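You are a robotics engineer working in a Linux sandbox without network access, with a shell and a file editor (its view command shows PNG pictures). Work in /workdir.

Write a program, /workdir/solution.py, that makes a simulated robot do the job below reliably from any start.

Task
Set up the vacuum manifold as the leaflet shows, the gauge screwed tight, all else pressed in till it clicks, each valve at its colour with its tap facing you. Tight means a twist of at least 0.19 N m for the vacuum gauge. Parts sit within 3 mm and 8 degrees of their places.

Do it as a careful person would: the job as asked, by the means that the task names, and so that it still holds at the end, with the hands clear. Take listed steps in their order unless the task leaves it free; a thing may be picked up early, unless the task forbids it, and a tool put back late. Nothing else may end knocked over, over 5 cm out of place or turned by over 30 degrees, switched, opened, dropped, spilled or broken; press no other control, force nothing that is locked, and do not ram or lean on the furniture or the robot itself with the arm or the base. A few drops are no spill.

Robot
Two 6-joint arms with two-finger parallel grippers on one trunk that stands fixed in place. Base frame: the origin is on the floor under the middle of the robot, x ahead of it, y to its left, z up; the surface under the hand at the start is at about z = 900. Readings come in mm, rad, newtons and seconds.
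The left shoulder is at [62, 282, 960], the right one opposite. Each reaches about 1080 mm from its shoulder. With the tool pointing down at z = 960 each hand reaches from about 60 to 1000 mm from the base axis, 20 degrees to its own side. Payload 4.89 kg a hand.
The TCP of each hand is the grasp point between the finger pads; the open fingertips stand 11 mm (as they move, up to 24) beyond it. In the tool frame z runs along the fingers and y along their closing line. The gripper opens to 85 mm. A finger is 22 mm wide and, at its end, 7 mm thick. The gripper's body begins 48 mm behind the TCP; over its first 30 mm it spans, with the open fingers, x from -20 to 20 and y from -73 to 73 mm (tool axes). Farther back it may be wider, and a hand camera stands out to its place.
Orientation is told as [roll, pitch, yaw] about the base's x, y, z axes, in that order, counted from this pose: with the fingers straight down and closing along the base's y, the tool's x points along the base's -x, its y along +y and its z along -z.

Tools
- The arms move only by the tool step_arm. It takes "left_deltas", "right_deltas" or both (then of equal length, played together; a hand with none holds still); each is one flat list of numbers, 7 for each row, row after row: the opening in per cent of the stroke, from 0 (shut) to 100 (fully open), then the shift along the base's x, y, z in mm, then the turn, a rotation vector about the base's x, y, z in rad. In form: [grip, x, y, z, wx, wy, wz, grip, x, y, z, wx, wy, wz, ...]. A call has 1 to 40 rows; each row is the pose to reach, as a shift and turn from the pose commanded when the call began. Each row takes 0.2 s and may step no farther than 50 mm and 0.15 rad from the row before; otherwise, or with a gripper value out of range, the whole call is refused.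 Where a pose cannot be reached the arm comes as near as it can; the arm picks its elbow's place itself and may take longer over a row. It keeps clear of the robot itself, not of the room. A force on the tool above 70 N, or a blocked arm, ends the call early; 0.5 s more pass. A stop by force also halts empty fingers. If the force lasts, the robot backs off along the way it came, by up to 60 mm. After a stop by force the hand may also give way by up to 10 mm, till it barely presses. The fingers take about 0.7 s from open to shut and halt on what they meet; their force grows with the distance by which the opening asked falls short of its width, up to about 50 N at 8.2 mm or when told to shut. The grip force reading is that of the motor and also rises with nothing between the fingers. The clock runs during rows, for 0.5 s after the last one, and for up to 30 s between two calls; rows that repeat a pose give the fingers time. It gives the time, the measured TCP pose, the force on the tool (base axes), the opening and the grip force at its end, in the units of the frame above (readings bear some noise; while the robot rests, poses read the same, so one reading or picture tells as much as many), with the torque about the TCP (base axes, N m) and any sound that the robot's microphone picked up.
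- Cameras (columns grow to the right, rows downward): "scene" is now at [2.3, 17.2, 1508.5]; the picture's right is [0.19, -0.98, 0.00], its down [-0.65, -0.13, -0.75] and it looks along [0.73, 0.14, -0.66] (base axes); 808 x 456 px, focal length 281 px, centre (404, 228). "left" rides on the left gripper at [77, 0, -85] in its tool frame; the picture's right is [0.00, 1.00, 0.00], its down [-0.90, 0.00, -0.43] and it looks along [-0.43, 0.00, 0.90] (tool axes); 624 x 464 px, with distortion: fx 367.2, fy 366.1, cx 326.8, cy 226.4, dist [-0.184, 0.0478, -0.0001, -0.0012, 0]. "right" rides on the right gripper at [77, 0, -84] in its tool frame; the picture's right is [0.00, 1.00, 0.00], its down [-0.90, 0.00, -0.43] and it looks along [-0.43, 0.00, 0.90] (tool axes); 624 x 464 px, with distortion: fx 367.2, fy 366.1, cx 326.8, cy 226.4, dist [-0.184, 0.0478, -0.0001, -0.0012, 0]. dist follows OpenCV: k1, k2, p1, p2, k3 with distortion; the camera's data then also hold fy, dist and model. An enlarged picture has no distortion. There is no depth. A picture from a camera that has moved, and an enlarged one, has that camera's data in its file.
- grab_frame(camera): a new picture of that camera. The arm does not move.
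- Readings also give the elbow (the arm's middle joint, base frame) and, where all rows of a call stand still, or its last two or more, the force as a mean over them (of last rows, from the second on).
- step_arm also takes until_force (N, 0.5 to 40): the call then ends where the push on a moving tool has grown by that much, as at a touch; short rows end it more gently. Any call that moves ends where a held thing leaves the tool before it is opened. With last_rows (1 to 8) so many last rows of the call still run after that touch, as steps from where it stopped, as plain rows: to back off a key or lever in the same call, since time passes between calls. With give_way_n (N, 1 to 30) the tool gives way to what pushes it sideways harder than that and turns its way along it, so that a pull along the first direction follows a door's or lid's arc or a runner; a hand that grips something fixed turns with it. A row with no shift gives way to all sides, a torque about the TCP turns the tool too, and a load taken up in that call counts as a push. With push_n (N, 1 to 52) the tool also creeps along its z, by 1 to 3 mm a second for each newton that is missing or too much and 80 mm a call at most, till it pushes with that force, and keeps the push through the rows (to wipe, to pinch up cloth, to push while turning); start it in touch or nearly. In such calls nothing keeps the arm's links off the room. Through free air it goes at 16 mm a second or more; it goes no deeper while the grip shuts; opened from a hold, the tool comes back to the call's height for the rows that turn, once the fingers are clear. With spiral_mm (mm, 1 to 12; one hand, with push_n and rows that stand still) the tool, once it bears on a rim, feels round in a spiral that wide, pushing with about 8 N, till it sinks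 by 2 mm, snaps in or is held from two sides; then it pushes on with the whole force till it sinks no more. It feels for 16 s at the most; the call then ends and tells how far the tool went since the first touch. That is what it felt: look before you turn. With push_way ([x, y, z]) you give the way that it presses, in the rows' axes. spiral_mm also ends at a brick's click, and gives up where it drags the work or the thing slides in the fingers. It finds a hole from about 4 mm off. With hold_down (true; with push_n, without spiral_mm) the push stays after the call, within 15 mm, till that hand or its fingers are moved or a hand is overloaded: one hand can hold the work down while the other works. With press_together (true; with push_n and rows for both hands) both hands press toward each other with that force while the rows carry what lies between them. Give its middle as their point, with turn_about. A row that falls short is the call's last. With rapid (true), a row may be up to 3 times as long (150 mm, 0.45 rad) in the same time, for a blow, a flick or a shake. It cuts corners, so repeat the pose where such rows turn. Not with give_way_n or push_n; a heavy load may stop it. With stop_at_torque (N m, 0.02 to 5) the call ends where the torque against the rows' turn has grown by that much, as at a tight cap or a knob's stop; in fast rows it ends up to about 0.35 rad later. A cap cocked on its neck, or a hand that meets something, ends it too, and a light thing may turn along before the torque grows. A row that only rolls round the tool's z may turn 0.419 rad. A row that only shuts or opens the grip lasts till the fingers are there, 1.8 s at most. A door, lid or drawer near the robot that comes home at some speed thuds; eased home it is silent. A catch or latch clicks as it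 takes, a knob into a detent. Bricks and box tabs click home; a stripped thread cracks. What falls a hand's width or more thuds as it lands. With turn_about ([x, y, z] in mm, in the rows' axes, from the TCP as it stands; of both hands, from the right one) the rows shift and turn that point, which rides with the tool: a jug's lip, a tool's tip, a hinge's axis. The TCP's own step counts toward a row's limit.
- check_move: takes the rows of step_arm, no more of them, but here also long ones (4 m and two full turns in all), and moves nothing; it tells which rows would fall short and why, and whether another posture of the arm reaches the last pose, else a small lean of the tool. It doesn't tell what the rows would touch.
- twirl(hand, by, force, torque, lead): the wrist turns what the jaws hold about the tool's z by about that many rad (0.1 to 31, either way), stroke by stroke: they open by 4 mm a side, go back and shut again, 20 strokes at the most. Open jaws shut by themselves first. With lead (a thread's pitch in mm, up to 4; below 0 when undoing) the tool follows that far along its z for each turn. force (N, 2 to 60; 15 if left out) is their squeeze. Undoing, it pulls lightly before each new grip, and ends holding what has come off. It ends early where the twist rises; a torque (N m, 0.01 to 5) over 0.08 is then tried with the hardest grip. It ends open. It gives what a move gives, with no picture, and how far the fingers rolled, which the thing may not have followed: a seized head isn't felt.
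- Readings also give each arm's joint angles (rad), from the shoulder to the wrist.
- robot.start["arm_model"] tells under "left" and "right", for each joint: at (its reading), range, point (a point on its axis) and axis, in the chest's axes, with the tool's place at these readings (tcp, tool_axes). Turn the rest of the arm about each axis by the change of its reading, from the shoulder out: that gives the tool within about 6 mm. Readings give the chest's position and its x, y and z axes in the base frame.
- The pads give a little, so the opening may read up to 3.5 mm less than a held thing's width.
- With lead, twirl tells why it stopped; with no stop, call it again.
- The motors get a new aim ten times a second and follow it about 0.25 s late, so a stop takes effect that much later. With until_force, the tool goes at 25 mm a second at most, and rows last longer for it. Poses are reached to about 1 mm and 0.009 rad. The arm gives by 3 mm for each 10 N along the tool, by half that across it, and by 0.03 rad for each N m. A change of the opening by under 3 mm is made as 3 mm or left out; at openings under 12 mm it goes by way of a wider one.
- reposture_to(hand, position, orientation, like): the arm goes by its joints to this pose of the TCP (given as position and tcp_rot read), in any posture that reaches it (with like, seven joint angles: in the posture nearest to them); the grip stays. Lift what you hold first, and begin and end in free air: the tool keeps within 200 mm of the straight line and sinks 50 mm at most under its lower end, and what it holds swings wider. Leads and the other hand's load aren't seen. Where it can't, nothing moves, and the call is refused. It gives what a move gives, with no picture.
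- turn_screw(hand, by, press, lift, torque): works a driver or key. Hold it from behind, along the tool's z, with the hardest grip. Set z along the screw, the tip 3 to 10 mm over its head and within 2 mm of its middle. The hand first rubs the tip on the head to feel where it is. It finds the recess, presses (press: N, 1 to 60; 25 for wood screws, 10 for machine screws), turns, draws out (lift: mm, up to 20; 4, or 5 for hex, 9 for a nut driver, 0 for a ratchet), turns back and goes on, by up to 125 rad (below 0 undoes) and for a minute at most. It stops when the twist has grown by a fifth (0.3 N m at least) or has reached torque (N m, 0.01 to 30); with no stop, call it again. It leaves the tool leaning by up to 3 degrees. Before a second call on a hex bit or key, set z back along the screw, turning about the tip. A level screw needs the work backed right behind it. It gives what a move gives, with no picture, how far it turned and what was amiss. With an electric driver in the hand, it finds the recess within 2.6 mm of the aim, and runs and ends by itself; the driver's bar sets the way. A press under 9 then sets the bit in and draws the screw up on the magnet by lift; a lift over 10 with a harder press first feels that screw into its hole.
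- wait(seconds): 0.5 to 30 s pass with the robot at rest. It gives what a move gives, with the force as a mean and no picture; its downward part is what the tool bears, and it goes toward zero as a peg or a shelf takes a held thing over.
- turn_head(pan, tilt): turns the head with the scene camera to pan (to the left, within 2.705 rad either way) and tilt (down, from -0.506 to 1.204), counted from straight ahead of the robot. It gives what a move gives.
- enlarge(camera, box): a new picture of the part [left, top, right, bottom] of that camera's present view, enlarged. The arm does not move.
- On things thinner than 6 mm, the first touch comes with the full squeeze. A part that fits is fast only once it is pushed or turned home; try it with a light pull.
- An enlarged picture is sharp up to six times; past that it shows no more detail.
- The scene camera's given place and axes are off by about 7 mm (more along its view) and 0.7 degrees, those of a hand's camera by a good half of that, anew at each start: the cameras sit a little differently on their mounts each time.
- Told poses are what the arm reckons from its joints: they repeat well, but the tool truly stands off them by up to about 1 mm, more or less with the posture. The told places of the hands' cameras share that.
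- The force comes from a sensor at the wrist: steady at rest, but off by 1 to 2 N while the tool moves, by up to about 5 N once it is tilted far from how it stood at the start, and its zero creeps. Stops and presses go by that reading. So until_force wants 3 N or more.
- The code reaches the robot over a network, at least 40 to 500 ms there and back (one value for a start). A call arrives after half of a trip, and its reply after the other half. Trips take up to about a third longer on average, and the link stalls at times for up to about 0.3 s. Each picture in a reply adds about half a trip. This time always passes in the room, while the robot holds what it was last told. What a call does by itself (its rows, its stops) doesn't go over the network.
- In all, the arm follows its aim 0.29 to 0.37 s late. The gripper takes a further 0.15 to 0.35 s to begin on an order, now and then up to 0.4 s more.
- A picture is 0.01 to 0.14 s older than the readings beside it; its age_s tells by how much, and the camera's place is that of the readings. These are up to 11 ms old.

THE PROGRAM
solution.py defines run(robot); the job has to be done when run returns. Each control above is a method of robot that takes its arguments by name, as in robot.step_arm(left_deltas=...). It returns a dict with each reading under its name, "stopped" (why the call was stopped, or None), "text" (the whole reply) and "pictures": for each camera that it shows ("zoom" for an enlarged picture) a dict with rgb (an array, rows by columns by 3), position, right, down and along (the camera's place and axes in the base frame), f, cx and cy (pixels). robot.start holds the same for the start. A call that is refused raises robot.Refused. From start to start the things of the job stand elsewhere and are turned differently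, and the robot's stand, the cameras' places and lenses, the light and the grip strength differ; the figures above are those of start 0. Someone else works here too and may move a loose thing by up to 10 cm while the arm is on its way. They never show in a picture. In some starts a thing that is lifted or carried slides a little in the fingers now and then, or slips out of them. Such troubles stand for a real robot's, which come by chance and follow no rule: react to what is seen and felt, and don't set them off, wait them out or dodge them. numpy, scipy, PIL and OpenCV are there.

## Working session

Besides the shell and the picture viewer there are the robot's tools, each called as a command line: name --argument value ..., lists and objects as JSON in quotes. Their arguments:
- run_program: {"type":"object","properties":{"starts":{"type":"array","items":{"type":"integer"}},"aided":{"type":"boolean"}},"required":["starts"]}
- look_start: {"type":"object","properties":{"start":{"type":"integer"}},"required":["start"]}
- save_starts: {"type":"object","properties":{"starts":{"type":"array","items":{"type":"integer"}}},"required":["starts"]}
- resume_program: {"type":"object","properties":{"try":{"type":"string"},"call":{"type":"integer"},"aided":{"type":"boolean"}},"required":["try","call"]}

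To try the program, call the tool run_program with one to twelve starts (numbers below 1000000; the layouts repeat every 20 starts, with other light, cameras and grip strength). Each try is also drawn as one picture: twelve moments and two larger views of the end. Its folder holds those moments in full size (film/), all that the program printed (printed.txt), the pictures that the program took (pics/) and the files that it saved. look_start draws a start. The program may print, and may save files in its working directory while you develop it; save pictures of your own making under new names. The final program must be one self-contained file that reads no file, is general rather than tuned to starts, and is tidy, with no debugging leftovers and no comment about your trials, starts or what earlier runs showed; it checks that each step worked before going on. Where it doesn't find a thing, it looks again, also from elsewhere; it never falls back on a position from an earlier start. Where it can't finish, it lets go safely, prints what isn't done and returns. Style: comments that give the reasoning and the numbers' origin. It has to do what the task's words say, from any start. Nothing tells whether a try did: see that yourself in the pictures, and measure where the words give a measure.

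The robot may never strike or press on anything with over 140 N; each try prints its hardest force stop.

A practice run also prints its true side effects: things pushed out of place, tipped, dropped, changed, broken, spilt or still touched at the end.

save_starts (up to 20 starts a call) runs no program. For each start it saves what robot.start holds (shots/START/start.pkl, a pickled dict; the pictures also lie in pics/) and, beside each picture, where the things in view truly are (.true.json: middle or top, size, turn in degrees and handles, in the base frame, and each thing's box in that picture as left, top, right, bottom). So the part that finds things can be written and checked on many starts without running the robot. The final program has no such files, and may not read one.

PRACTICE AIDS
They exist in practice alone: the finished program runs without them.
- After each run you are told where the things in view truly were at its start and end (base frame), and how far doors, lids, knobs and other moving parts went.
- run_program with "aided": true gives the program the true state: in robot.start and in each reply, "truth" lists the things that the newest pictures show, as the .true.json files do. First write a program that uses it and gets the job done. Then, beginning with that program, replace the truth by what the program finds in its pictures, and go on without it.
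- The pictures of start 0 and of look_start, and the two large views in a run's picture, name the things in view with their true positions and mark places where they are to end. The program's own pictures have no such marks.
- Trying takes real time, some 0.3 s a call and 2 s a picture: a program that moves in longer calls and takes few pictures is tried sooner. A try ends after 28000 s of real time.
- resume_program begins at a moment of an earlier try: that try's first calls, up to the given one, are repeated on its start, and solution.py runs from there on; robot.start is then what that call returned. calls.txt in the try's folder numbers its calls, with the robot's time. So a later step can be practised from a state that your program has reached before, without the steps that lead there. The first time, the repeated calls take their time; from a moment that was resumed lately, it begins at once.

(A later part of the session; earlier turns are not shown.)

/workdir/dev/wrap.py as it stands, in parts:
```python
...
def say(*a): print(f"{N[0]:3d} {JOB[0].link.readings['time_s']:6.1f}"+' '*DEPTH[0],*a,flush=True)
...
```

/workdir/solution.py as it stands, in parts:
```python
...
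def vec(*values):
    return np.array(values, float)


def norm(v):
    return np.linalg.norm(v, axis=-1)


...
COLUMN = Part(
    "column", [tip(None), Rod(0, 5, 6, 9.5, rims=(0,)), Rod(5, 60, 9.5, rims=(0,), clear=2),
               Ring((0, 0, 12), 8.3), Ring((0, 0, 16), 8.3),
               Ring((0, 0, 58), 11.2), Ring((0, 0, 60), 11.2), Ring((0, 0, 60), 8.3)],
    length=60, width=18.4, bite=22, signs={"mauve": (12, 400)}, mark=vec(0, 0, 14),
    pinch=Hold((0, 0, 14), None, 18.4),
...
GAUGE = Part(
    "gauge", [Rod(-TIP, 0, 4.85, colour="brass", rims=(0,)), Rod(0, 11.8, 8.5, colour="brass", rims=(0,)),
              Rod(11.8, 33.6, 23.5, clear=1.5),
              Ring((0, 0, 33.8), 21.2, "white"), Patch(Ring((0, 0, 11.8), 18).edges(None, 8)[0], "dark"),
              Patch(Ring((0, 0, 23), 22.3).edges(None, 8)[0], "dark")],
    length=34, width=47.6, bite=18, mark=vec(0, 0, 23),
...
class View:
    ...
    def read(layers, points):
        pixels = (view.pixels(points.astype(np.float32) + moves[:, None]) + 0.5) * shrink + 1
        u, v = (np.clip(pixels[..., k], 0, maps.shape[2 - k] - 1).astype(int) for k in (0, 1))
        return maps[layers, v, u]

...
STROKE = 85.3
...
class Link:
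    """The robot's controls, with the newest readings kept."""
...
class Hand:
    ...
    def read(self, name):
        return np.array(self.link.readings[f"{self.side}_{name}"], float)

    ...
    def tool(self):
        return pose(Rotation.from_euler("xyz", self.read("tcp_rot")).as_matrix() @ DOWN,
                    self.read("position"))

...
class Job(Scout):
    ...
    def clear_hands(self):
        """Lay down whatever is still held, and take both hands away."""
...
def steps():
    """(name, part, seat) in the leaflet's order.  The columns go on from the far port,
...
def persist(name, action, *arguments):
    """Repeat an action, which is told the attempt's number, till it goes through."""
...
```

```bash
cd /workdir && cat dev/x13.py; cat dev/x10.py; cat dev/build.py; cat src/25_things.py; nproc
```

```text
# what does check_move say?  (moves nothing)
def main(robot):
    j=Job(robot); L=j.left
    j.park(j.left); j.park(j.right)
    def ask(goal,*via):
        poses=L.path([*via,goal],40); rows=[]
        for T in poses[:22]: rows+=[100.,*(T[:3,3]-L.aim[:3,3]),*rotvec(T[:3,:3]@L.aim[:3,:3].T)]
        t=time.time(); r=robot.check_move(left_deltas=[float(v) for v in rows])
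        say('ASK',len(poses),L.chain.reaches(goal),round(time.time()-t,2),{k:v for k,v in r.items() if k not in('pictures','truth')})
    ask(upright(vec(496,0,1000)))
    ask(upright(vec(496,-170,1000)))
    for a in (0.4,0.8): ask(pose(rot(a*X)@DOWN,vec(496,-190,980)))
    ask(pose(rot(0.8*unit(vec(1,-1,0)))@DOWN,vec(470,-190,980)))
    ask(upright(vec(420,-330,1100)))
    ask(upright(vec(1200,300,1000)))
    say(L.read('joint angles'),L.chain.solve(L.aim),L.chain.used,L.chain.range,L.chain.points,j.right.chain.forward(j.right.chain.solve(j.right.aim))[1])
# drop loop: my own fingers let go of the gauge / a column between rack and seat; then fetch it again
def main(robot):
    j=Job(robot); b=j.bench; rng=np.random.default_rng(int(robot.start['pictures']['left']['rgb'].sum())%1000)
    persist('look',j.get_ready)
    for part,seat,times in ((COLUMN,up(shift(PORTS[3]),32),3),(GAUGE,shift(BOSS),3)):
        hand=j.fetch(part,seat); origin=hand.aim@hand.grasp; rest=[T for T in b.places(part) if b.in_rack(part,T)]
        def seek(p):
            mine=lambda:[T for T in b.places(p) if all(norm(p.middle(T)-p.middle(R))>12 for R in rest)]
            for yaws in ((0.0,),(-1.4,1.4)):
                if not mine(): j.hunt(p,len(b.places(p))+1,OUTLOOKS,yaws)
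            if not mine(): raise Trouble('not found')
            return mine()
        j.seek=seek
        for k in range(times):
            t=0 if k==0 else rng.uniform(0,1); goal=b.manifold@seat
            p=origin[:3,3]*(1-t)+t*(goal[:3,3]+30*Z)+rng.normal(0,3 if k==0 else 6,3)*(1,1,0); p[2]=max(p[2],origin[2,3]-8 if k==0 else b.floor+110)
            here=hand.aim@hand.grasp
            j.go(hand,shift(p-here[:3,3])@hand.aim); hand.grip(hand.width+14); j.link.call('wait',seconds=1.5)
            v=hand.look(); t0=j.link.readings['time_s']; n0=N[0]
            tr=[(x['centre'],x['tilt']) for x in j.link.readings.get('truth') or [] if part.name in x['name'] and 'holder' not in x['name'] and all(norm(part.middle(R)-x['centre'])>12 for R in rest)]
            for attempt in (1,2,3):
                try:
                    dump(j,f's{N[0]}.pkl'); j.recover(part,seat,attempt%2); hand=next((h for h in (j.left,j.right) if h.part),None) or j.fetch(part,seat); j.line_up(hand,seat); break
                except Trouble as e: say('retry',e)
            else: attempt=0
            say('!! DROP',part.name,k,tr,'ok' if attempt else 'FAILED',attempt,round(j.link.readings['time_s']-t0),'s')
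            if not attempt: break
        del j.seek; j.clear_hands()
import glob,sys
# python3 dev/build.py [extra files]: src/*.py (+ extras) -> solution.py
parts=[open(f).read().strip('\n') for f in sorted(glob.glob('/workdir/src/*.py'))+sys.argv[1:]]
open('/workdir/solution.py','w').write('\n\n\n'.join(parts)+'\n')
# ---------------------------------------------------------------------------
# The things of the job.  Sizes come from fitting these shapes to close-ups.
# ---------------------------------------------------------------------------
# The leaflet's order of the ports, from the end away from the gauge.
PORT_COLOURS = ("red", "yellow", "black", "green", "blue", "black")

# Manifold: the origin is the middle of the row of ports, at their tops; x points
# away from the side with the dots, which is the side that faces the robot.
PORTS = [vec(0, 100 - 40 * i, 0) for i in range(6)]
BOSS = vec(0, -149, 0)
MANIFOLD_HEIGHT = 60
MANIFOLD = ([Rod(-12, 0, 7.5, at=p, rims=(1,)) for p in PORTS] + [Ring(p, 4.56) for p in PORTS]
            + [Ring(p + (-21, 0, -11.8), 6.45, c) for p, c in zip(PORTS, PORT_COLOURS)]
            + [Rod(-12, 0, 10.4, at=BOSS, rims=(1,)), Ring(BOSS, 6.66)])
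# Boxes round its body, its hose barb and its two feet.
MANIFOLD_BULK = ([Block((-34, -169, -70), (27, 127, -12)), Block((-9, -192, -70), (1, -160, -28))]
                 + [Block((-54, y, -70), (46, y + 30, -52)) for y in (-157, 92)])

# A way to take a part: the point between the pads and their closing line (None for
# any line across the axis), the width there, a cost against better ways, and where
# on the pads the point may lie: off their middle, and up from their ends.
Hold = collections.namedtuple("Hold", "point line width cost offsets depths",
                              defaults=(0.0, (0, -3.5, 3.5, -7, 7), (5.5, 4.0, 2.5, 1.0)))
# The pinch of a lying part's tip.  The pads' edge stays 2.3 mm from the shoulder: four
# times the error with which camera and arm together place it.
TIP_PINCH = Hold((0, 0, -5), None, 5.6, 0.0, (8.3,))
BY_TIP = TIP_PINCH._replace(cost=1.5, offsets=(-8.3, 8.3))  # the same, either way round


class Part:
    """A kind of part.  Its origin is at its shoulder, with z up; the tip (or the
    gauge's thread) reaches 9 mm below that."""

    def __init__(self, name, shapes, length, width, bite, signs, mark, pinch, holds, rests, least, sure):
        self.name, self.shapes, self.length = name, shapes, length
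        self.width, self.bite = width, bite  # held round its top: the width, and how far down
        self.signs = signs  # for each telling colour, the least and most that shows, in mm2
        self.mark = mark  # about the middle of what has those colours
        self.pinch, self.holds = pinch, holds  # a hold that leaves its top free, and any others
        self.rests = rests  # the ways it may lie or stand
        # The agreement that counts as a find, and one that no wrong pose of it reaches.
        self.least, self.sure = least, sure
        self.grain = max(1.2, width / 20)  # mm between the poses that a search tries
        self.hull = hull(shapes, 3)
        self.trunk = max((s for s in shapes if isinstance(s, Rod)), key=lambda rod: rod.high - rod.low)

    def foot(self, T):
        """Height of its lowest point."""
        return apply(T, self.hull)[:, 2].min()

    def middle(self, T):
        return apply(T, (0, 0, (self.length - TIP) / 2))


TIP = 9
YAWS = np.radians(np.arange(0, 360, 15))
# The round bodies feel twelve-sided: pads that shut on them roll them to these lines.
FLATS = [rot(yaw * Z) @ X for yaw in YAWS[1::2]]
ON_END = [np.eye(3), DOWN]


def lying(rolls, tilts):
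    return [rot(yaw * Z) @ rot(math.radians(90 - tilt) * Y) @ rot(math.radians(90 + roll) * Z)
            for yaw in YAWS for roll in rolls for tilt in tilts]


def tip(colour):
    return Rod(-TIP, 0, 2.66, 2.97, colour, rims=(0,))


def valve(colour):
    """The tap points along x.  Lying flat, a valve rests on one end of the handle,
    with the tap 15 degrees above level; on a rim it takes other rolls and tilts.  Tap down,
    it rests on the handle alone, or on the handle and one of its own ends."""
    shapes = [tip("white"), Rod(0, 32, 7, colour="white"), Ring((0, 0, 32), 4.65),
              Rod(-9, -5.5, 4.8, colour=colour, axis=X, at=(0, 0, 11), rims=(0,)),
              Rod(5.5, 12, 4.8, colour=colour, axis=X, at=(0, 0, 11), rims=()),
              Block((12, -11, 7.5), (18, 11, 14.5), 1.0, colour)]
    holds = [Hold((0, 0, 28.5), None, 14), Hold((0, 0, 11.5), Z, 41, 1.0),
             Hold((4.5, 0, 11), X, 27, 1.5), BY_TIP]
    # The handle's upper end stands out even where the body is hemmed in.
    holds += [Hold((15, y, 11), Z, 7, 2.0, depths=(2.5, 1.0, 0.0)) for y in (-8, 8)]
    rests = (lying((-10, 15, 50, 90, 130, 165, 190), (0, -18, 18)) + lying((270,), (0, -32, 43))
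             + [rot(yaw * Z) @ R for yaw in YAWS for R in ON_END])
    return Part(f"{colour} valve", shapes, length=32, width=14, bite=13, signs={colour: (30, 900)},
                mark=vec(13, 0, 11), pinch=TIP_PINCH, holds=holds, rests=rests, least=0.42, sure=0.65)


VALVES = {colour: valve(colour) for colour in PORT_COLOURS if colour != "black"}
STOPPER = Part(
    "stopper", [tip("black"), Rod(0, 16, 6.9, colour="black"), Rod(16, 18, 6.9, 5.5, rims=(1,))],
    length=18, width=13.8, bite=11, signs={"black": (30, 900)}, mark=vec(0, 0, 7), pinch=TIP_PINCH,
    holds=[Hold((0, 0, 8), None, 13.8), Hold((0, 0, 4.5), Z, 27, 1.0), BY_TIP]
    # Corner to corner.  At 0.6 rad askew the pads' friction only just holds it: a last resort.
    + [Hold((1.3 * side, 0, 4.5), rot(side * skew * Y) @ Z, width, cost)
       for side in (-1, 1) for skew, width, cost in ((0.3, 28.1, 1.8), (0.6, 26.8, 4.0))],
    rests=lying((0,), (0, -20, 20)) + ON_END, least=0.42, sure=0.58)
# Clear plastic, through which the two edges of its filter show.  The thin lip round
# its mouth is seen, but the pads shut on the tube as if it weren't there.
COLUMN = Part(
    "column", [tip(None), Rod(0, 5, 6, 9.5, rims=(0,)), Rod(5, 60, 9.5, rims=(0,), clear=2),
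               Ring((0, 0, 12), 8.3), Ring((0, 0, 16), 8.3),
               Ring((0, 0, 58), 11.2), Ring((0, 0, 60), 11.2), Ring((0, 0, 60), 8.3)],
    length=60, width=18.4, bite=22, signs={"mauve": (12, 400)}, mark=vec(0, 0, 14),
    pinch=Hold((0, 0, 14), None, 18.4),
    holds=[Hold((0, 0, z), None, 18.4, 0.01 * abs(z - 32)) for z in (12, 32, 54)],
    rests=lying((0,), (0, -25, 25, 45, 65)) + ON_END, least=0.39, sure=0.52)
# Toppled, it rests on the rims of its thread and case, 41 degrees above level, or on its
# side; against a fixture it takes any tilt.
GAUGE = Part(
    "gauge", [Rod(-TIP, 0, 4.85, colour="brass", rims=(0,)), Rod(0, 11.8, 8.5, colour="brass", rims=(0,)),
              Rod(11.8, 33.6, 23.5, clear=1.5),
              Ring((0, 0, 33.8), 21.2, "white"), Patch(Ring((0, 0, 11.8), 18).edges(None, 8)[0], "dark"),
              Patch(Ring((0, 0, 23), 22.3).edges(None, 8)[0], "dark")],
    length=34, width=47.6, bite=18, mark=vec(0, 0, 23),
    signs={"white": (800, 2600), "black": (350, 4000), "brass": (100, 500)},
    pinch=Hold((0, 0, -2), None, 18, 0.0, (0,)), holds=[Hold((0, 0, 24), None, 47.6)],
    rests=lying((15,), (0, 41, 20, 65, -22, -45, -68)) + ON_END, least=0.37, sure=0.55)
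KIT = {GAUGE: 1, STOPPER: 2, COLUMN: 4, **dict.fromkeys(VALVES.values(), 1)}  # how many of each


def frame(*corners, inset=0.0):
    """Lines round a polygon, each ending `inset` short of its corners."""
    corners = np.array(corners, float)
    return [Line(a + inset * unit(b - a), b - inset * unit(b - a))
            for a, b in zip(corners, np.roll(corners, 1, 0))]


# What is only in the way.  The origins of these lie on the tray's floor, but the
# leaflet's: it is an A3 board that leans back by 30 degrees from its lower right corner.
TRAY_FLOOR = 4  # above the bench


def tray_border(out):
    x, y = 150 + out, 420 + out
    return frame((x, y, 4), (x, -y, 4), (-x, -y, 4), (-x, y, 4), inset=18)


# The colours on either side tell the rim's outer edge from its inner one.
TRAY = tray_border(0) + [Patch(outline(tray_border(out), None, 30)[0], colour)
                         for out, colour in ((-4, "tray"), (4, "white"))]
HOLDER = ([Block((-55, -75, 0), (55, 75, 16))]
          + [Ring((x, y, 16), 3.4) for x in (-35, 35) for y in (-55, 0, 55)])
RACK = [Block((-55, -80, 0), (55, 80, 34))]
COLUMN_HOLES = [shift(x, y, 34) for x in (-35, 35) for y in (0, 50)]
RACKED_AT = {COLUMN: 13, GAUGE: 34}  # heights of their shoulders in the rack
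LEAFLET = frame((0, 0, 0), (0, 420, 0), (150, 420, 260), (150, 0, 260))


def fingertips(width):
    """How far the fingertips stand beyond the TCP: each finger swings on a 57.5 mm
    link, which stands 37 mm out and 44 mm ahead when the hand is open."""
    return 11 + math.sqrt(57.5 ** 2 - (37 - (STROKE - width) / 2) ** 2) - 44


def pads(width):
    """The edges of the two pads that the hand's camera sees best (tool frame)."""
    end, lines = fingertips(width), []
    for side in (-1, 1):
        for a, b in (((-11, 0, -34), (-11, 0, -5)), ((11, 6.6, -35), (11, 6.6, -5)),
                     ((10.4, .7, -2.6), (10.4, 5.6, -2.6)), ((11, 2.2, -37.4), (11, 6.2, -37.4))):
            lines.append(Line(*[(x, side * (width / 2 + y), end + z) for x, y, z in (a, b)]))
    return lines


def fingers(width):
    """Boxes round both fingers: pad, its back, and the two links above it."""
    end, inner = fingertips(width), width / 2
    return [Block((-x, side * y0, z0), (x, side * y1, z1)) for side in (-1, 1)
            for x, y0, y1, z0, z1 in ((11, inner, inner + 7, end - 38, end),
                                      (7.5, inner + 7, inner + 15, end - 38, end - 6),
                                      (14, inner + 3, inner + 31, end - 62, end - 36),
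                                      (20, 0, max(64, inner + 31), -90, min(end - 62, -45)))]


WRIST = [Rod(-142, -70, 37.5), Block((40, -22, -125), (100, 22, -72))]  # body and camera
2
```

```bash
cd /workdir && cat src/30_view.py
```

```text
# ---------------------------------------------------------------------------
# Pictures, and fitting shapes to their edges.
# ---------------------------------------------------------------------------
# Brightness and two colour differences; the colour ones count more, as they
# mark a part's border but not a shadow's.
CHANNELS = np.array([[0.33, 0.34, 0.33], [1.0, 0.0, -1.0], [-0.6, 1.2, -0.6]], np.float32)


# Bounds on log(red / green), log(blue / green) and brightness, with the bench's
# white as 1.  They lie half way between the things' measured colours.
COLOURS = {
    "red": ((0.55, 9), (-0.6, 0.5), (0.1, 9)),
    "yellow": ((-0.05, 0.5), (-9, -0.6), (0.1, 9)),
    "brass": ((0.08, 0.7), (-9, -0.3), (0.03, 9)),
    "green": ((-9, -0.4), (-9, -0.2), (0.05, 9)),
    "blue": ((-9, -0.15), (0.4, 9), (0.15, 9)),
    "black": ((-0.14, 0.2), (-0.2, 0.13), (-9, 0.42)),
    "dark": ((-0.24, 0.2), (-0.2, 0.2), (-9, 0.6)),  # glossy black, which mirrors the tray
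    "white": ((-0.15, 0.2), (-0.3, 0.12), (0.45, 9)),
    "mauve": ((-0.2, 0.3), (-0.1, 0.35), (0.25, 9)),
    "tray": ((-0.45, -0.13), (0.09, 0.36), (0.15, 0.8)),
}


def colour_map(rgb, colour):
    """How well (0 to 1) pixels, divided by the bench's white, show a colour."""
    r, g, b = np.moveaxis(np.log(rgb + 0.02), -1, 0)  # 0.02 keeps dark grain out
    # Seen through plastic, mauve is so faint that only its lack of green tells it.
    match = np.clip((r + b - 2 * g) / 0.09, 0, 1) if colour == "mauve" else 1.0
    for value, (low, high) in zip((r - g, b - g, rgb.max(-1)), COLOURS[colour]):
        match = match * np.clip(0.5 + np.minimum(value - low, high - value) / 0.1, 0, 1)
    return match


def bench_white(rgb):
    """The colour of the bench top: the bright part of a picture that is full of it."""
    pixels = rgb[::4, ::4].reshape(-1, 3).astype(np.float32)
    order = np.argsort(pixels.sum(1))
    return np.median(pixels[order[len(order) * 6 // 10:len(order) * 9 // 10]], 0)


class View:
    """An undistorted picture with its camera's pose, and the bench's colour in it."""

    def __init__(self, picture, camera, white):
        self.camera, self.white = camera, white
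        self.f = picture["f"]
        self.centre = vec(picture["cx"], picture["cy"]) - 0.5  # pixel middles
        self.rgb = cv2.GaussianBlur(picture["rgb"].astype(np.float32), (0, 0), 0.8)
        self.size = vec(*self.rgb.shape[1::-1])
        self.screens = []  # (pose, shapes) of what may hide things
        self.tool = None  # the pose of the hand that took it

    def pixels(self, points):
        """Pixels of points in the camera's frame."""
        return self.centre + self.f * points[..., :2] / np.maximum(points[..., 2:], 1.0)

    def ray(self, pixels):
        flat = (np.asarray(pixels, float) - self.centre) / self.f
        return np.concatenate([flat, np.ones_like(flat[..., :1])], -1) @ self.camera[:3, :3].T

    def at_height(self, pixels, z):
        ray, eye = self.ray(pixels), self.camera[:3, 3]
        return eye + ray * (z - eye[2]) / np.minimum(ray[..., 2:], -1e-3)

    def shows(self, points, margin=3):
        """Which points (camera frame) lie in the picture with nothing in front."""
        pixels = self.pixels(points)
        seen = ((pixels > margin) & (pixels < self.size - margin)).all(1) & (points[:, 2] > 20)
        for place, shapes in self.screens:
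            back = inv(place) @ self.camera
            seen &= ~hidden(shapes, apply(back, points), back[:3, 3])
        return seen

    def colours(self, pixels):
        flat = pixels.reshape(-1, pixels.shape[-2], 2).astype(np.float32)
        values = cv2.remap(self.rgb, flat, None, cv2.INTER_LINEAR, borderMode=cv2.BORDER_REPLICATE)
        return values.reshape(pixels.shape[:-1] + (3,))

    def blobs(self, colour, z, smallest, largest):
        """Middles (pixels) of the patches of a colour whose area in mm2, if they lie at
        height z, is in this range; the largest first."""
        mask = (colour_map(self.rgb / self.white, colour) > 0.5).astype(np.uint8)
        _, _, stats, middles = cv2.connectedComponentsWithStats(mask)
        depth = apply(inv(self.camera), self.at_height(middles, z))[:, 2]
        areas = stats[:, cv2.CC_STAT_AREA] * (depth / self.f) ** 2
        return [middles[i] for i in np.argsort(-areas) if i and smallest < areas[i] < largest]


def match_edges(view, shapes, place, reach, gap):
    """Search across each visible edge of the shapes (posed in the camera's frame)
    for the picture's edge, up to `reach` mm away.  Gives the model points, the
    edge normals, the pixels found, the edges' strength (0 to 1) and mm per pixel."""
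    points, tangents = outline(shapes, inv(place)[:3, 3], gap)
    seen = view.shows(apply(place, points))
    points, tangents = points[seen], tangents[seen]
    if len(points) < 4:
        return None
    local = apply(place, points)
    pixels = view.pixels(local)
    along = unit(view.pixels(apply(place, points + 0.1 * tangents)) - pixels)
    normals = along[:, ::-1] * (1, -1)
    scale = np.median(local[:, 2]) / view.f
    span = max(reach / scale, 2.5)
    stride = max(1.0, span / 12)
    offsets = stride * np.arange(-math.ceil(span / stride) - 2, math.ceil(span / stride) + 3)
    line = pixels[:, None] + normals[:, None] * offsets[:, None]
    # Three parallel profiles: their mean has less grain, and their difference
    # gives away edges that cross the model's instead of following it.
    side = along[:, None] * 1.5 * stride
    left, middle, right = (view.colours(line + k * side) @ CHANNELS.T for k in (-1, 0, 1))
    profile = (left + middle + right) / 3
    light = profile[..., 0].mean(1, keepdims=True) + 25
    across = norm(profile[:, 2:] - profile[:, :-2]) / light
    crossing = norm(right - left)[:, 1:-1] / light / 1.5
    inner = across[:, 1:-1]
    clean = np.maximum(inner - crossing[:, 1:-1], 0)
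    strength = clean ** 2 / (clean ** 2 + 0.05 ** 2)
    peaks = (inner >= across[:, :-2]) & (inner >= across[:, 2:])
    merit = peaks * strength * clean ** 0.3 * np.exp(-(offsets[2:-2] / span) ** 2)
    rows, best = np.arange(len(points)), merit.argmax(1)
    a, b, c = (across[rows, best + k] for k in range(3))
    fine = np.clip(0.5 * (a - c) / np.minimum(a - 2 * b + c, -1e-6), -0.5, 0.5)
    found = pixels + normals * (offsets[best + 2] + fine * stride)[:, None]
    return points, normals, found, (strength * peaks)[rows, best], scale


def fit(sights, start, prior, reaches, gap=1.2):
    """Adjust parameters till the models' edges lie on the pictures' edges.

    sights: (view, shapes, function from parameters to pose in the camera's frame).
    prior: function from parameters to residuals in standard deviations.
    Gives the parameters and, for each sight, the share of edges that match."""
    x, tiny = np.array(start, float), 1e-4
    for reach in reaches:
        trials = [x] + list(x + tiny * np.eye(len(x)))
        columns, weights, tolerances = [], [], []
        for view, shapes, place in sights:
            match = match_edges(view, shapes, place(x), reach, gap)
            if match:
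                points, normals, found, strength, scale = match
                columns.append([((view.pixels(apply(place(t), points)) - found) * normals).sum(1)
                                * scale for t in trials])
                # Errors of neighbouring edge points aren't independent; 0.15 mm plus
                # half a pixel each gives the priors their due.
                weights.append(strength / (0.15 + 0.5 * scale) ** 2)
                tolerances.append(np.full(len(points), max(0.3 * reach, 0.6 * scale)))
        if not columns:
            break
        errors, weight, tolerance = (np.concatenate(v, -1) for v in (columns, weights, tolerances))
        beliefs = np.array([prior(t) for t in trials])
        J, K = (errors[1:] - errors[0]).T / tiny, (beliefs[1:] - beliefs[0]).T / tiny
        change = np.zeros(len(x))
        for _ in range(4):  # reweighting drops the edges that belong to something else
            w = weight / (1 + ((errors[0] + J @ change) / tolerance) ** 2) ** 2
            change = -np.linalg.solve(J.T @ (J * w[:, None]) + K.T @ K + 1e-3 * np.eye(len(x)),
                                      J.T @ (w * errors[0]) + K.T @ beliefs[0])
        x = x + change
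    return x, [agreement(view, shapes, place(x), gap) for view, shapes, place in sights]


def agreement(view, shapes, place, gap=1.2):
    """Share of the model's visible edges that have a picture edge right at them, less
    where the colours are wrong.  True fits give 0.5 to 0.9, false ones up to 0.3."""
    match = match_edges(view, shapes, place, 0.6, gap)
    if not match:
        return 0.0
    points, normals, found, strength, scale = match
    pixels = view.pixels(apply(place, points))
    miss = ((pixels - found) * normals).sum(1) * scale
    paint = [colour_map(view.colours(view.pixels(points)) / view.white, colour).mean()
             for colour, points in painted(view, shapes, place)]
    return float(strength * np.exp(-(miss / (0.25 + 0.7 * scale)) ** 2) @ shares(pixels * scale, gap)
                 * (0.25 + 0.75 * np.mean(paint or 1)))


def shares(points, gap):
    """Weights that sum to 1, by which points that crowd within a gap count as one.  Else
    any straight edge would do for all the rings of a part that is seen from the side."""
    weights = 1 / np.maximum(1 - norm(points[:, None] - points) / gap, 0).sum(1)
    return weights / weights.sum()


def painted(view, shapes, place, margin=3):
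    """Each colour that should show, with its points in the camera's frame."""
    for colour, points in patches(shapes, inv(place)[:3, 3]).items():
        points = apply(place, points)
        points = points[view.shows(points, margin)]
        if len(points):
            yield colour, points


def refine(view, shapes, guess, slack, reach, gap=1.0, belief=lambda T: []):
    """How well shapes fit a view at their best pose near a guess, and that pose.
    `slack` is how far off the guess may be: three shifts and three turns.
    `belief` gives more that is known of a pose, in standard deviations."""
    x, scores = fit([(view, shapes, lambda x: inv(view.camera) @ nudged(guess, x))], np.zeros(6),
                    lambda x: np.r_[x / slack, belief(nudged(guess, x))],
                    np.geomspace(reach, 0.5, 7), gap)
    return scores[0], nudged(guess, x)


def best_of(results):
    return max(results, key=lambda result: result[0], default=(0.0, None))


def edge_maps(image):
    """For eight directions, how clear an edge (0 to 1) runs across each pixel."""
    channels = image @ CHANNELS.T
    light = cv2.blur(channels[..., 0], (7, 7)) + 25
    gx, gy = (cv2.Sobel(channels, cv2.CV_32F, *order) / 4 for order in ((1, 0), (0, 1)))
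    maps = []
    for a in np.arange(8) * math.pi / 8:
        cos, sin = math.cos(a), math.sin(a)
        clean = np.maximum(norm(cos * gx + sin * gy) - 1.5 * norm(cos * gy - sin * gx), 0) / light
        maps.append(clean ** 2 / (clean ** 2 + 0.08 ** 2))
    return np.array(maps)


def search(view, shapes, poses, shifts, tolerance, gap=None):
    """Try each pose with each shift.  Gives (score, pose) for each pose's best
    shift, best first.  Edges count when they are within about `tolerance` mm."""
    eye, gap = inv(view.camera), gap or 1.5 * tolerance
    depth = np.median([apply(eye, T[:3, 3])[2] for T in poses])
    shrink = min(1.0, depth / view.f / tolerance)
    small = cv2.resize(view.rgb, None, fx=shrink, fy=shrink, interpolation=cv2.INTER_AREA)
    colours = list(dict.fromkeys(shape.colour for shape in shapes if shape.colour))
    maps = list(edge_maps(small)) + [colour_map(small / view.white, c) for c in colours]
    maps = np.pad(np.array(maps), ((0, 0), (1, 1), (1, 1)))  # nothing counts outside the picture
    moves, ranked = (shifts @ eye[:3, :3].T).astype(np.float32), []

    def read(layers, points):
        pixels = (view.pixels(points.astype(np.float32) + moves[:, None]) + 0.5) * shrink + 1
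        u, v = (np.clip(pixels[..., k], 0, maps.shape[2 - k] - 1).astype(int) for k in (0, 1))
        return maps[layers, v, u]

    for T in poses:
        place = eye @ T
        points, tangents = outline(shapes, inv(place)[:3, 3], gap)
        seen = view.shows(apply(place, points), margin=-1e6)
        if seen.sum() < 6:
            continue
        points, tangents = apply(place, points[seen]), tangents[seen] @ place[:3, :3].T
        along = view.pixels(points + 0.1 * tangents) - view.pixels(points)
        directions = np.round(np.arctan2(along[:, 0], -along[:, 1]) * 8 / math.pi).astype(int) % 8
        paint = [read(8 + colours.index(c), p).mean(1) for c, p in painted(view, shapes, place, -1e6)]
        weights = shares(view.pixels(points) * depth / view.f, gap)
        score = read(directions, points) @ weights * (0.25 + 0.75 * np.mean(paint or [1], 0))
        ranked.append((float(score.max()), shift(shifts[score.argmax()]) @ T))
    return sorted(ranked, key=lambda entry: -entry[0])
```

```bash
cd /workdir && cat > dev/x12.py <<'EOF'
# recovery test in a job without columns: my own fingers open while lifting or carrying a stopper or valve
ARM=[None]; _c2=Link.call
def c2(self,name,**k):
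    if ARM[0] and name=='step_arm':
        part,where,frac,side=ARM[0]
        for h in (JOB[0].left,JOB[0].right):
            r=k.get(h.side+'_deltas')
            if r and h.part is part and side in (None,h.side) and (r[-4]>50 and norm(vec(*r[-6:-4]))<1 if where=='lift' else norm(vec(*r[-6:-4]))>90):
                n=len(r)//7; i0=max(int(n*frac)-2,0) if where=='carry' else 3
                for i in range(i0,n): r[7*i]=min(100,100*(h.width+14)/STROKE)
                del r[7*(i0+4):]
                ARM[0]=None; _c2(self,name,**k); rep=_c2(self,'wait',seconds=1.0); rep['stopped']='INJECTED'; say('INJECT',part.name,where,h.side,h.tool[:3,3]); return rep
    return _c2(self,name,**k)
Link.call=c2
def main(robot):
    j=Job(robot); rng=np.random.default_rng(int(robot.start['pictures']['left']['rgb'].sum())%1000)
    persist('look',j.get_ready)
    for name,part,seat in steps():
        if part is COLUMN: break
        if part is GAUGE: continue
        ARM[0]=part,rng.choice(['lift','carry','carry','carry']),rng.uniform(.2,.95),[None,'right','left'][rng.integers(3)]
        try: persist(name,j.do_step,name,part,seat)
        except Trouble as t:
            say('!! Not done',name)
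            j.clear_hands()
    j.clear_hands()
EOF
python3 dev/build.py dev/wrap.py dev/x12.py && python3 -c "import ast;ast.parse(open('solution.py').read())"
```

```text
(no output)
```

run_program --starts '[9,10,2,13]' --aided true

```text
start 9: the program ran to its end; ended at 1212 s after 678 calls; force stops 0; side effects: none; picture: runs/035_start9/film.png
truly, at the start (base frame, mm): vacuum gauge middle [707.0, -298.0, 950.0], turned -90.0 degrees; luer stopper middle [765.0, 44.0, 911.0], turned 148.0 degrees; luer stopper middle [591.0, 287.0, 911.0], turned -165.0 degrees; red luer valve middle [782.0, 320.0, 912.0], turned 155.0 degrees; yellow luer valve middle [644.0, 446.0, 912.0], turned 155.0 degrees; green luer valve middle [798.0, 382.0, 912.0], turned 78.0 degrees; blue luer valve middle [684.0, 259.0, 912.0], turned 173.0 degrees; binding column middle [672.0, -190.0, 942.0], turned -90.0 degrees; binding column middle [672.0, -240.0, 942.0], turned -90.0 degrees; binding column middle [742.0, -190.0, 942.0], turned -90.0 degrees; binding column middle [742.0, -240.0, 942.0], turned -90.0 degrees; vacuum manifold middle [657.0, 58.0, 934.0], turned -90.0 degrees; column holder middle [707.0, -240.0, 921.0], turned -90.0 degrees; valve holder middle [707.0, 360.0, 912.0], turned -90.0 degrees; manifold tray middle [707.0, 60.0, 906.0], turned -90.0 degrees
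truly, at the end (base frame, mm): vacuum gauge middle [707.0, -298.0, 950.0], turned -90.0 degrees; luer stopper middle [661.0, -5.0, 969.0], turned 49.0 degrees; luer stopper middle [661.0, 115.0, 969.0], turned -179.0 degrees; red luer valve middle [657.0, 195.0, 976.0], turned -90.0 degrees; yellow luer valve middle [657.0, 155.0, 976.0], turned -89.0 degrees; green luer valve middle [657.0, 75.0, 976.0], turned -90.0 degrees; blue luer valve middle [657.0, 35.0, 976.0], turned -90.0 degrees; binding column middle [672.0, -190.0, 942.0], turned -90.0 degrees; binding column middle [672.0, -240.0, 942.0], turned -90.0 degrees; binding column middle [742.0, -190.0, 942.0], turned -90.0 degrees; binding column middle [742.0, -240.0, 942.0], turned -90.0 degrees; valve holder middle [707.0, 360.0, 912.0], turned -90.0 degrees; column holder middle [707.0, -240.0, 921.0], turned -90.0 degrees
truly, parts that move: rear unit fourth drawer slides from 0 (shut) to 300 (open) mm: 0 at the start, 0 to 0 on the way, 0 at the end; film box flap turns from 0 (shut) to 120 (open) degrees: 16 at the start, 16 to 16 on the way, 16 at the end
 61   94.8    !! the left arm was stopped: INJECTED
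157  234.9    !! the stopper isn't where it was
242  386.8   !! the left arm was stopped: INJECTED
389  669.4   !! the left arm was stopped: stopped in row 7 (left hand): the held thing left the tool; the commanded pose
424  740.6    !! the left arm was stopped: INJECTED
502  872.5    !! the left arm was stopped: INJECTED
594 1056.6    !! the left arm was stopped: INJECTED
cpu 232

start 10: the program ran to its end; ended at 957 s after 523 calls; force stops 0; side effects: none; picture: runs/035_start10/film.png
truly, at the start (base frame, mm): vacuum gauge middle [757.0, -298.0, 950.0], turned -90.0 degrees; luer stopper middle [628.0, 366.0, 911.0], turned -59.0 degrees; luer stopper middle [717.0, 264.0, 911.0], turned -126.0 degrees; red luer valve middle [871.0, 376.0, 912.0], turned 14.0 degrees; yellow luer valve middle [750.0, 466.0, 916.0], turned -139.0 degrees; green luer valve middle [849.0, 463.0, 914.0], turned -136.0 degrees; blue luer valve middle [686.0, 389.0, 917.0], turned 175.0 degrees; binding column middle [722.0, -190.0, 942.0], turned -90.0 degrees; binding column middle [722.0, -240.0, 942.0], turned -90.0 degrees; binding column middle [792.0, -190.0, 942.0], turned -90.0 degrees; binding column middle [792.0, -240.0, 942.0], turned -90.0 degrees; vacuum manifold middle [707.0, 58.0, 934.0], turned -90.0 degrees
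truly, at the end (base frame, mm): vacuum gauge middle [757.0, -298.0, 950.0], turned -90.0 degrees; luer stopper middle [711.0, 115.0, 969.0], turned -124.0 degrees; luer stopper middle [711.0, -5.0, 969.0], turned -79.0 degrees; red luer valve middle [707.0, 195.0, 976.0], turned -93.0 degrees; yellow luer valve middle [707.0, 155.0, 976.0], turned -88.0 degrees; green luer valve middle [707.0, 75.0, 976.0], turned -89.0 degrees; blue luer valve middle [707.0, 35.0, 976.0], turned -88.0 degrees; binding column middle [722.0, -190.0, 942.0], turned -90.0 degrees; binding column middle [722.0, -240.0, 942.0], turned -90.0 degrees; binding column middle [792.0, -190.0, 942.0], turned -90.0 degrees; binding column middle [792.0, -240.0, 942.0], turned -90.0 degrees
truly, parts that move: rear unit fourth drawer slides from 0 (shut) to 300 (open) mm: 0 at the start, 0 to 0 on the way, 0 at the end
 65   99.8    !! the left arm was stopped: INJECTED
224  375.1    !! the left arm was stopped: INJECTED
379  679.9    !! the left arm was stopped: INJECTED
cpu 202

start 2: the program ran to its end; ended at 1177 s after 682 calls; force stops 0; side effects: none; picture: runs/035_start2/film.png
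truly, at the start (base frame, mm): vacuum gauge middle [807.0, -248.0, 950.0], turned -90.0 degrees; luer stopper middle [897.0, 372.0, 911.0], turned 74.0 degrees; luer stopper middle [835.0, 73.0, 911.0], turned -40.0 degrees; red luer valve middle [819.0, 316.0, 912.0], turned -135.0 degrees; yellow luer valve middle [679.0, 452.0, 912.0], turned -21.0 degrees; green luer valve middle [814.0, 505.0, 912.0], turned -112.0 degrees; blue luer valve middle [728.0, 367.0, 912.0], turned 83.0 degrees; binding column middle [772.0, -140.0, 942.0], turned -90.0 degrees; binding column middle [772.0, -190.0, 942.0], turned -90.0 degrees; binding column middle [842.0, -140.0, 942.0], turned -90.0 degrees; binding column middle [842.0, -190.0, 942.0], turned -90.0 degrees; column holder middle [807.0, -190.0, 921.0], turned -90.0 degrees; vacuum manifold middle [757.0, 108.0, 934.0], turned -90.0 degrees
truly, at the end (base frame, mm): vacuum gauge middle [807.0, -248.0, 950.0], turned -90.0 degrees; luer stopper middle [764.0, 45.0, 969.0], turned -16.0 degrees; luer stopper middle [764.0, 165.0, 969.0], turned 107.0 degrees; red luer valve middle [759.0, 245.0, 975.0], turned -90.0 degrees; yellow luer valve middle [759.0, 205.0, 976.0], turned -89.0 degrees; green luer valve middle [759.0, 125.0, 976.0], turned -87.0 degrees; blue luer valve middle [760.0, 86.0, 976.0], turned -95.0 degrees; binding column middle [772.0, -140.0, 942.0], turned -90.0 degrees; binding column middle [772.0, -190.0, 942.0], turned -90.0 degrees; binding column middle [842.0, -140.0, 942.0], turned -90.0 degrees; binding column middle [842.0, -190.0, 942.0], turned -90.0 degrees
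truly, parts that move: rear unit fourth drawer slides from 0 (shut) to 300 (open) mm: 0 at the start, 0 to 0 on the way, 0 at the end
189  297.2    !! the fingers met something beside the stopper
224  357.4    !! the fingers met something beside the stopper
262  434.3    !! the fingers met something beside the stopper
361  615.2    !! the left arm was stopped: INJECTED
440  741.5    !! the left arm was stopped: INJECTED
594 1023.8    !! there is no clear way for the left arm
598 1030.8   !! the left arm was stopped: INJECTED
cpu 302

start 13: the program ran to its end; ended at 1118 s after 557 calls; force stops 0; side effects: none; picture: runs/035_start13/film.png
truly, at the start (base frame, mm): vacuum gauge middle [857.0, -248.0, 950.0], turned -90.0 degrees; luer stopper middle [969.0, 200.0, 911.0], turned -9.0 degrees; luer stopper middle [737.0, 435.0, 911.0], turned 53.0 degrees; red luer valve middle [982.0, 395.0, 912.0], turned 134.0 degrees; yellow luer valve middle [831.0, 511.0, 915.0], turned -63.0 degrees; green luer valve middle [884.0, 562.0, 908.0], turned 91.0 degrees; blue luer valve middle [817.0, 410.0, 931.0], turned -90.0 degrees; binding column middle [822.0, -140.0, 942.0], turned -90.0 degrees; binding column middle [822.0, -190.0, 942.0], turned -90.0 degrees; binding column middle [892.0, -140.0, 942.0], turned -90.0 degrees; binding column middle [892.0, -190.0, 942.0], turned -90.0 degrees
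truly, at the end (base frame, mm): vacuum gauge middle [857.0, -248.0, 950.0], turned -90.0 degrees; luer stopper middle [811.0, 45.0, 969.0], turned -50.0 degrees; luer stopper middle [811.0, 165.0, 969.0], turned 164.0 degrees; red luer valve middle [807.0, 245.0, 976.0], turned -90.0 degrees; yellow luer valve middle [807.0, 205.0, 976.0], turned -88.0 degrees; green luer valve middle [895.0, 536.0, 913.0], turned -91.0 degrees; blue luer valve middle [807.0, 85.0, 976.0], turned -90.0 degrees; binding column middle [822.0, -140.0, 942.0], turned -90.0 degrees; binding column middle [822.0, -190.0, 942.0], turned -90.0 degrees; binding column middle [892.0, -140.0, 942.0], turned -90.0 degrees; binding column middle [892.0, -190.0, 942.0], turned -90.0 degrees
truly, parts that move: rear unit fourth drawer slides from 0 (shut) to 300 (open) mm: 0 at the start, 0 to 0 on the way, 0 at the end; rear unit third drawer slides from 0 (shut) to 300 (open) mm: 0 at the start, 0 to 0 on the way, 0 at the end
428  876.5   !! neither hand can get at the green valve
448  912.3   !! neither hand can get at the green valve
468  948.8   !! neither hand can get at the green valve
488  984.3   !! neither hand can get at the green valve
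508 1019.8   !! neither hand can get at the green valve
528 1055.4   !! neither hand can get at the green valve
528 1055.4 !! Not done the valve in port 4
cpu 194
```

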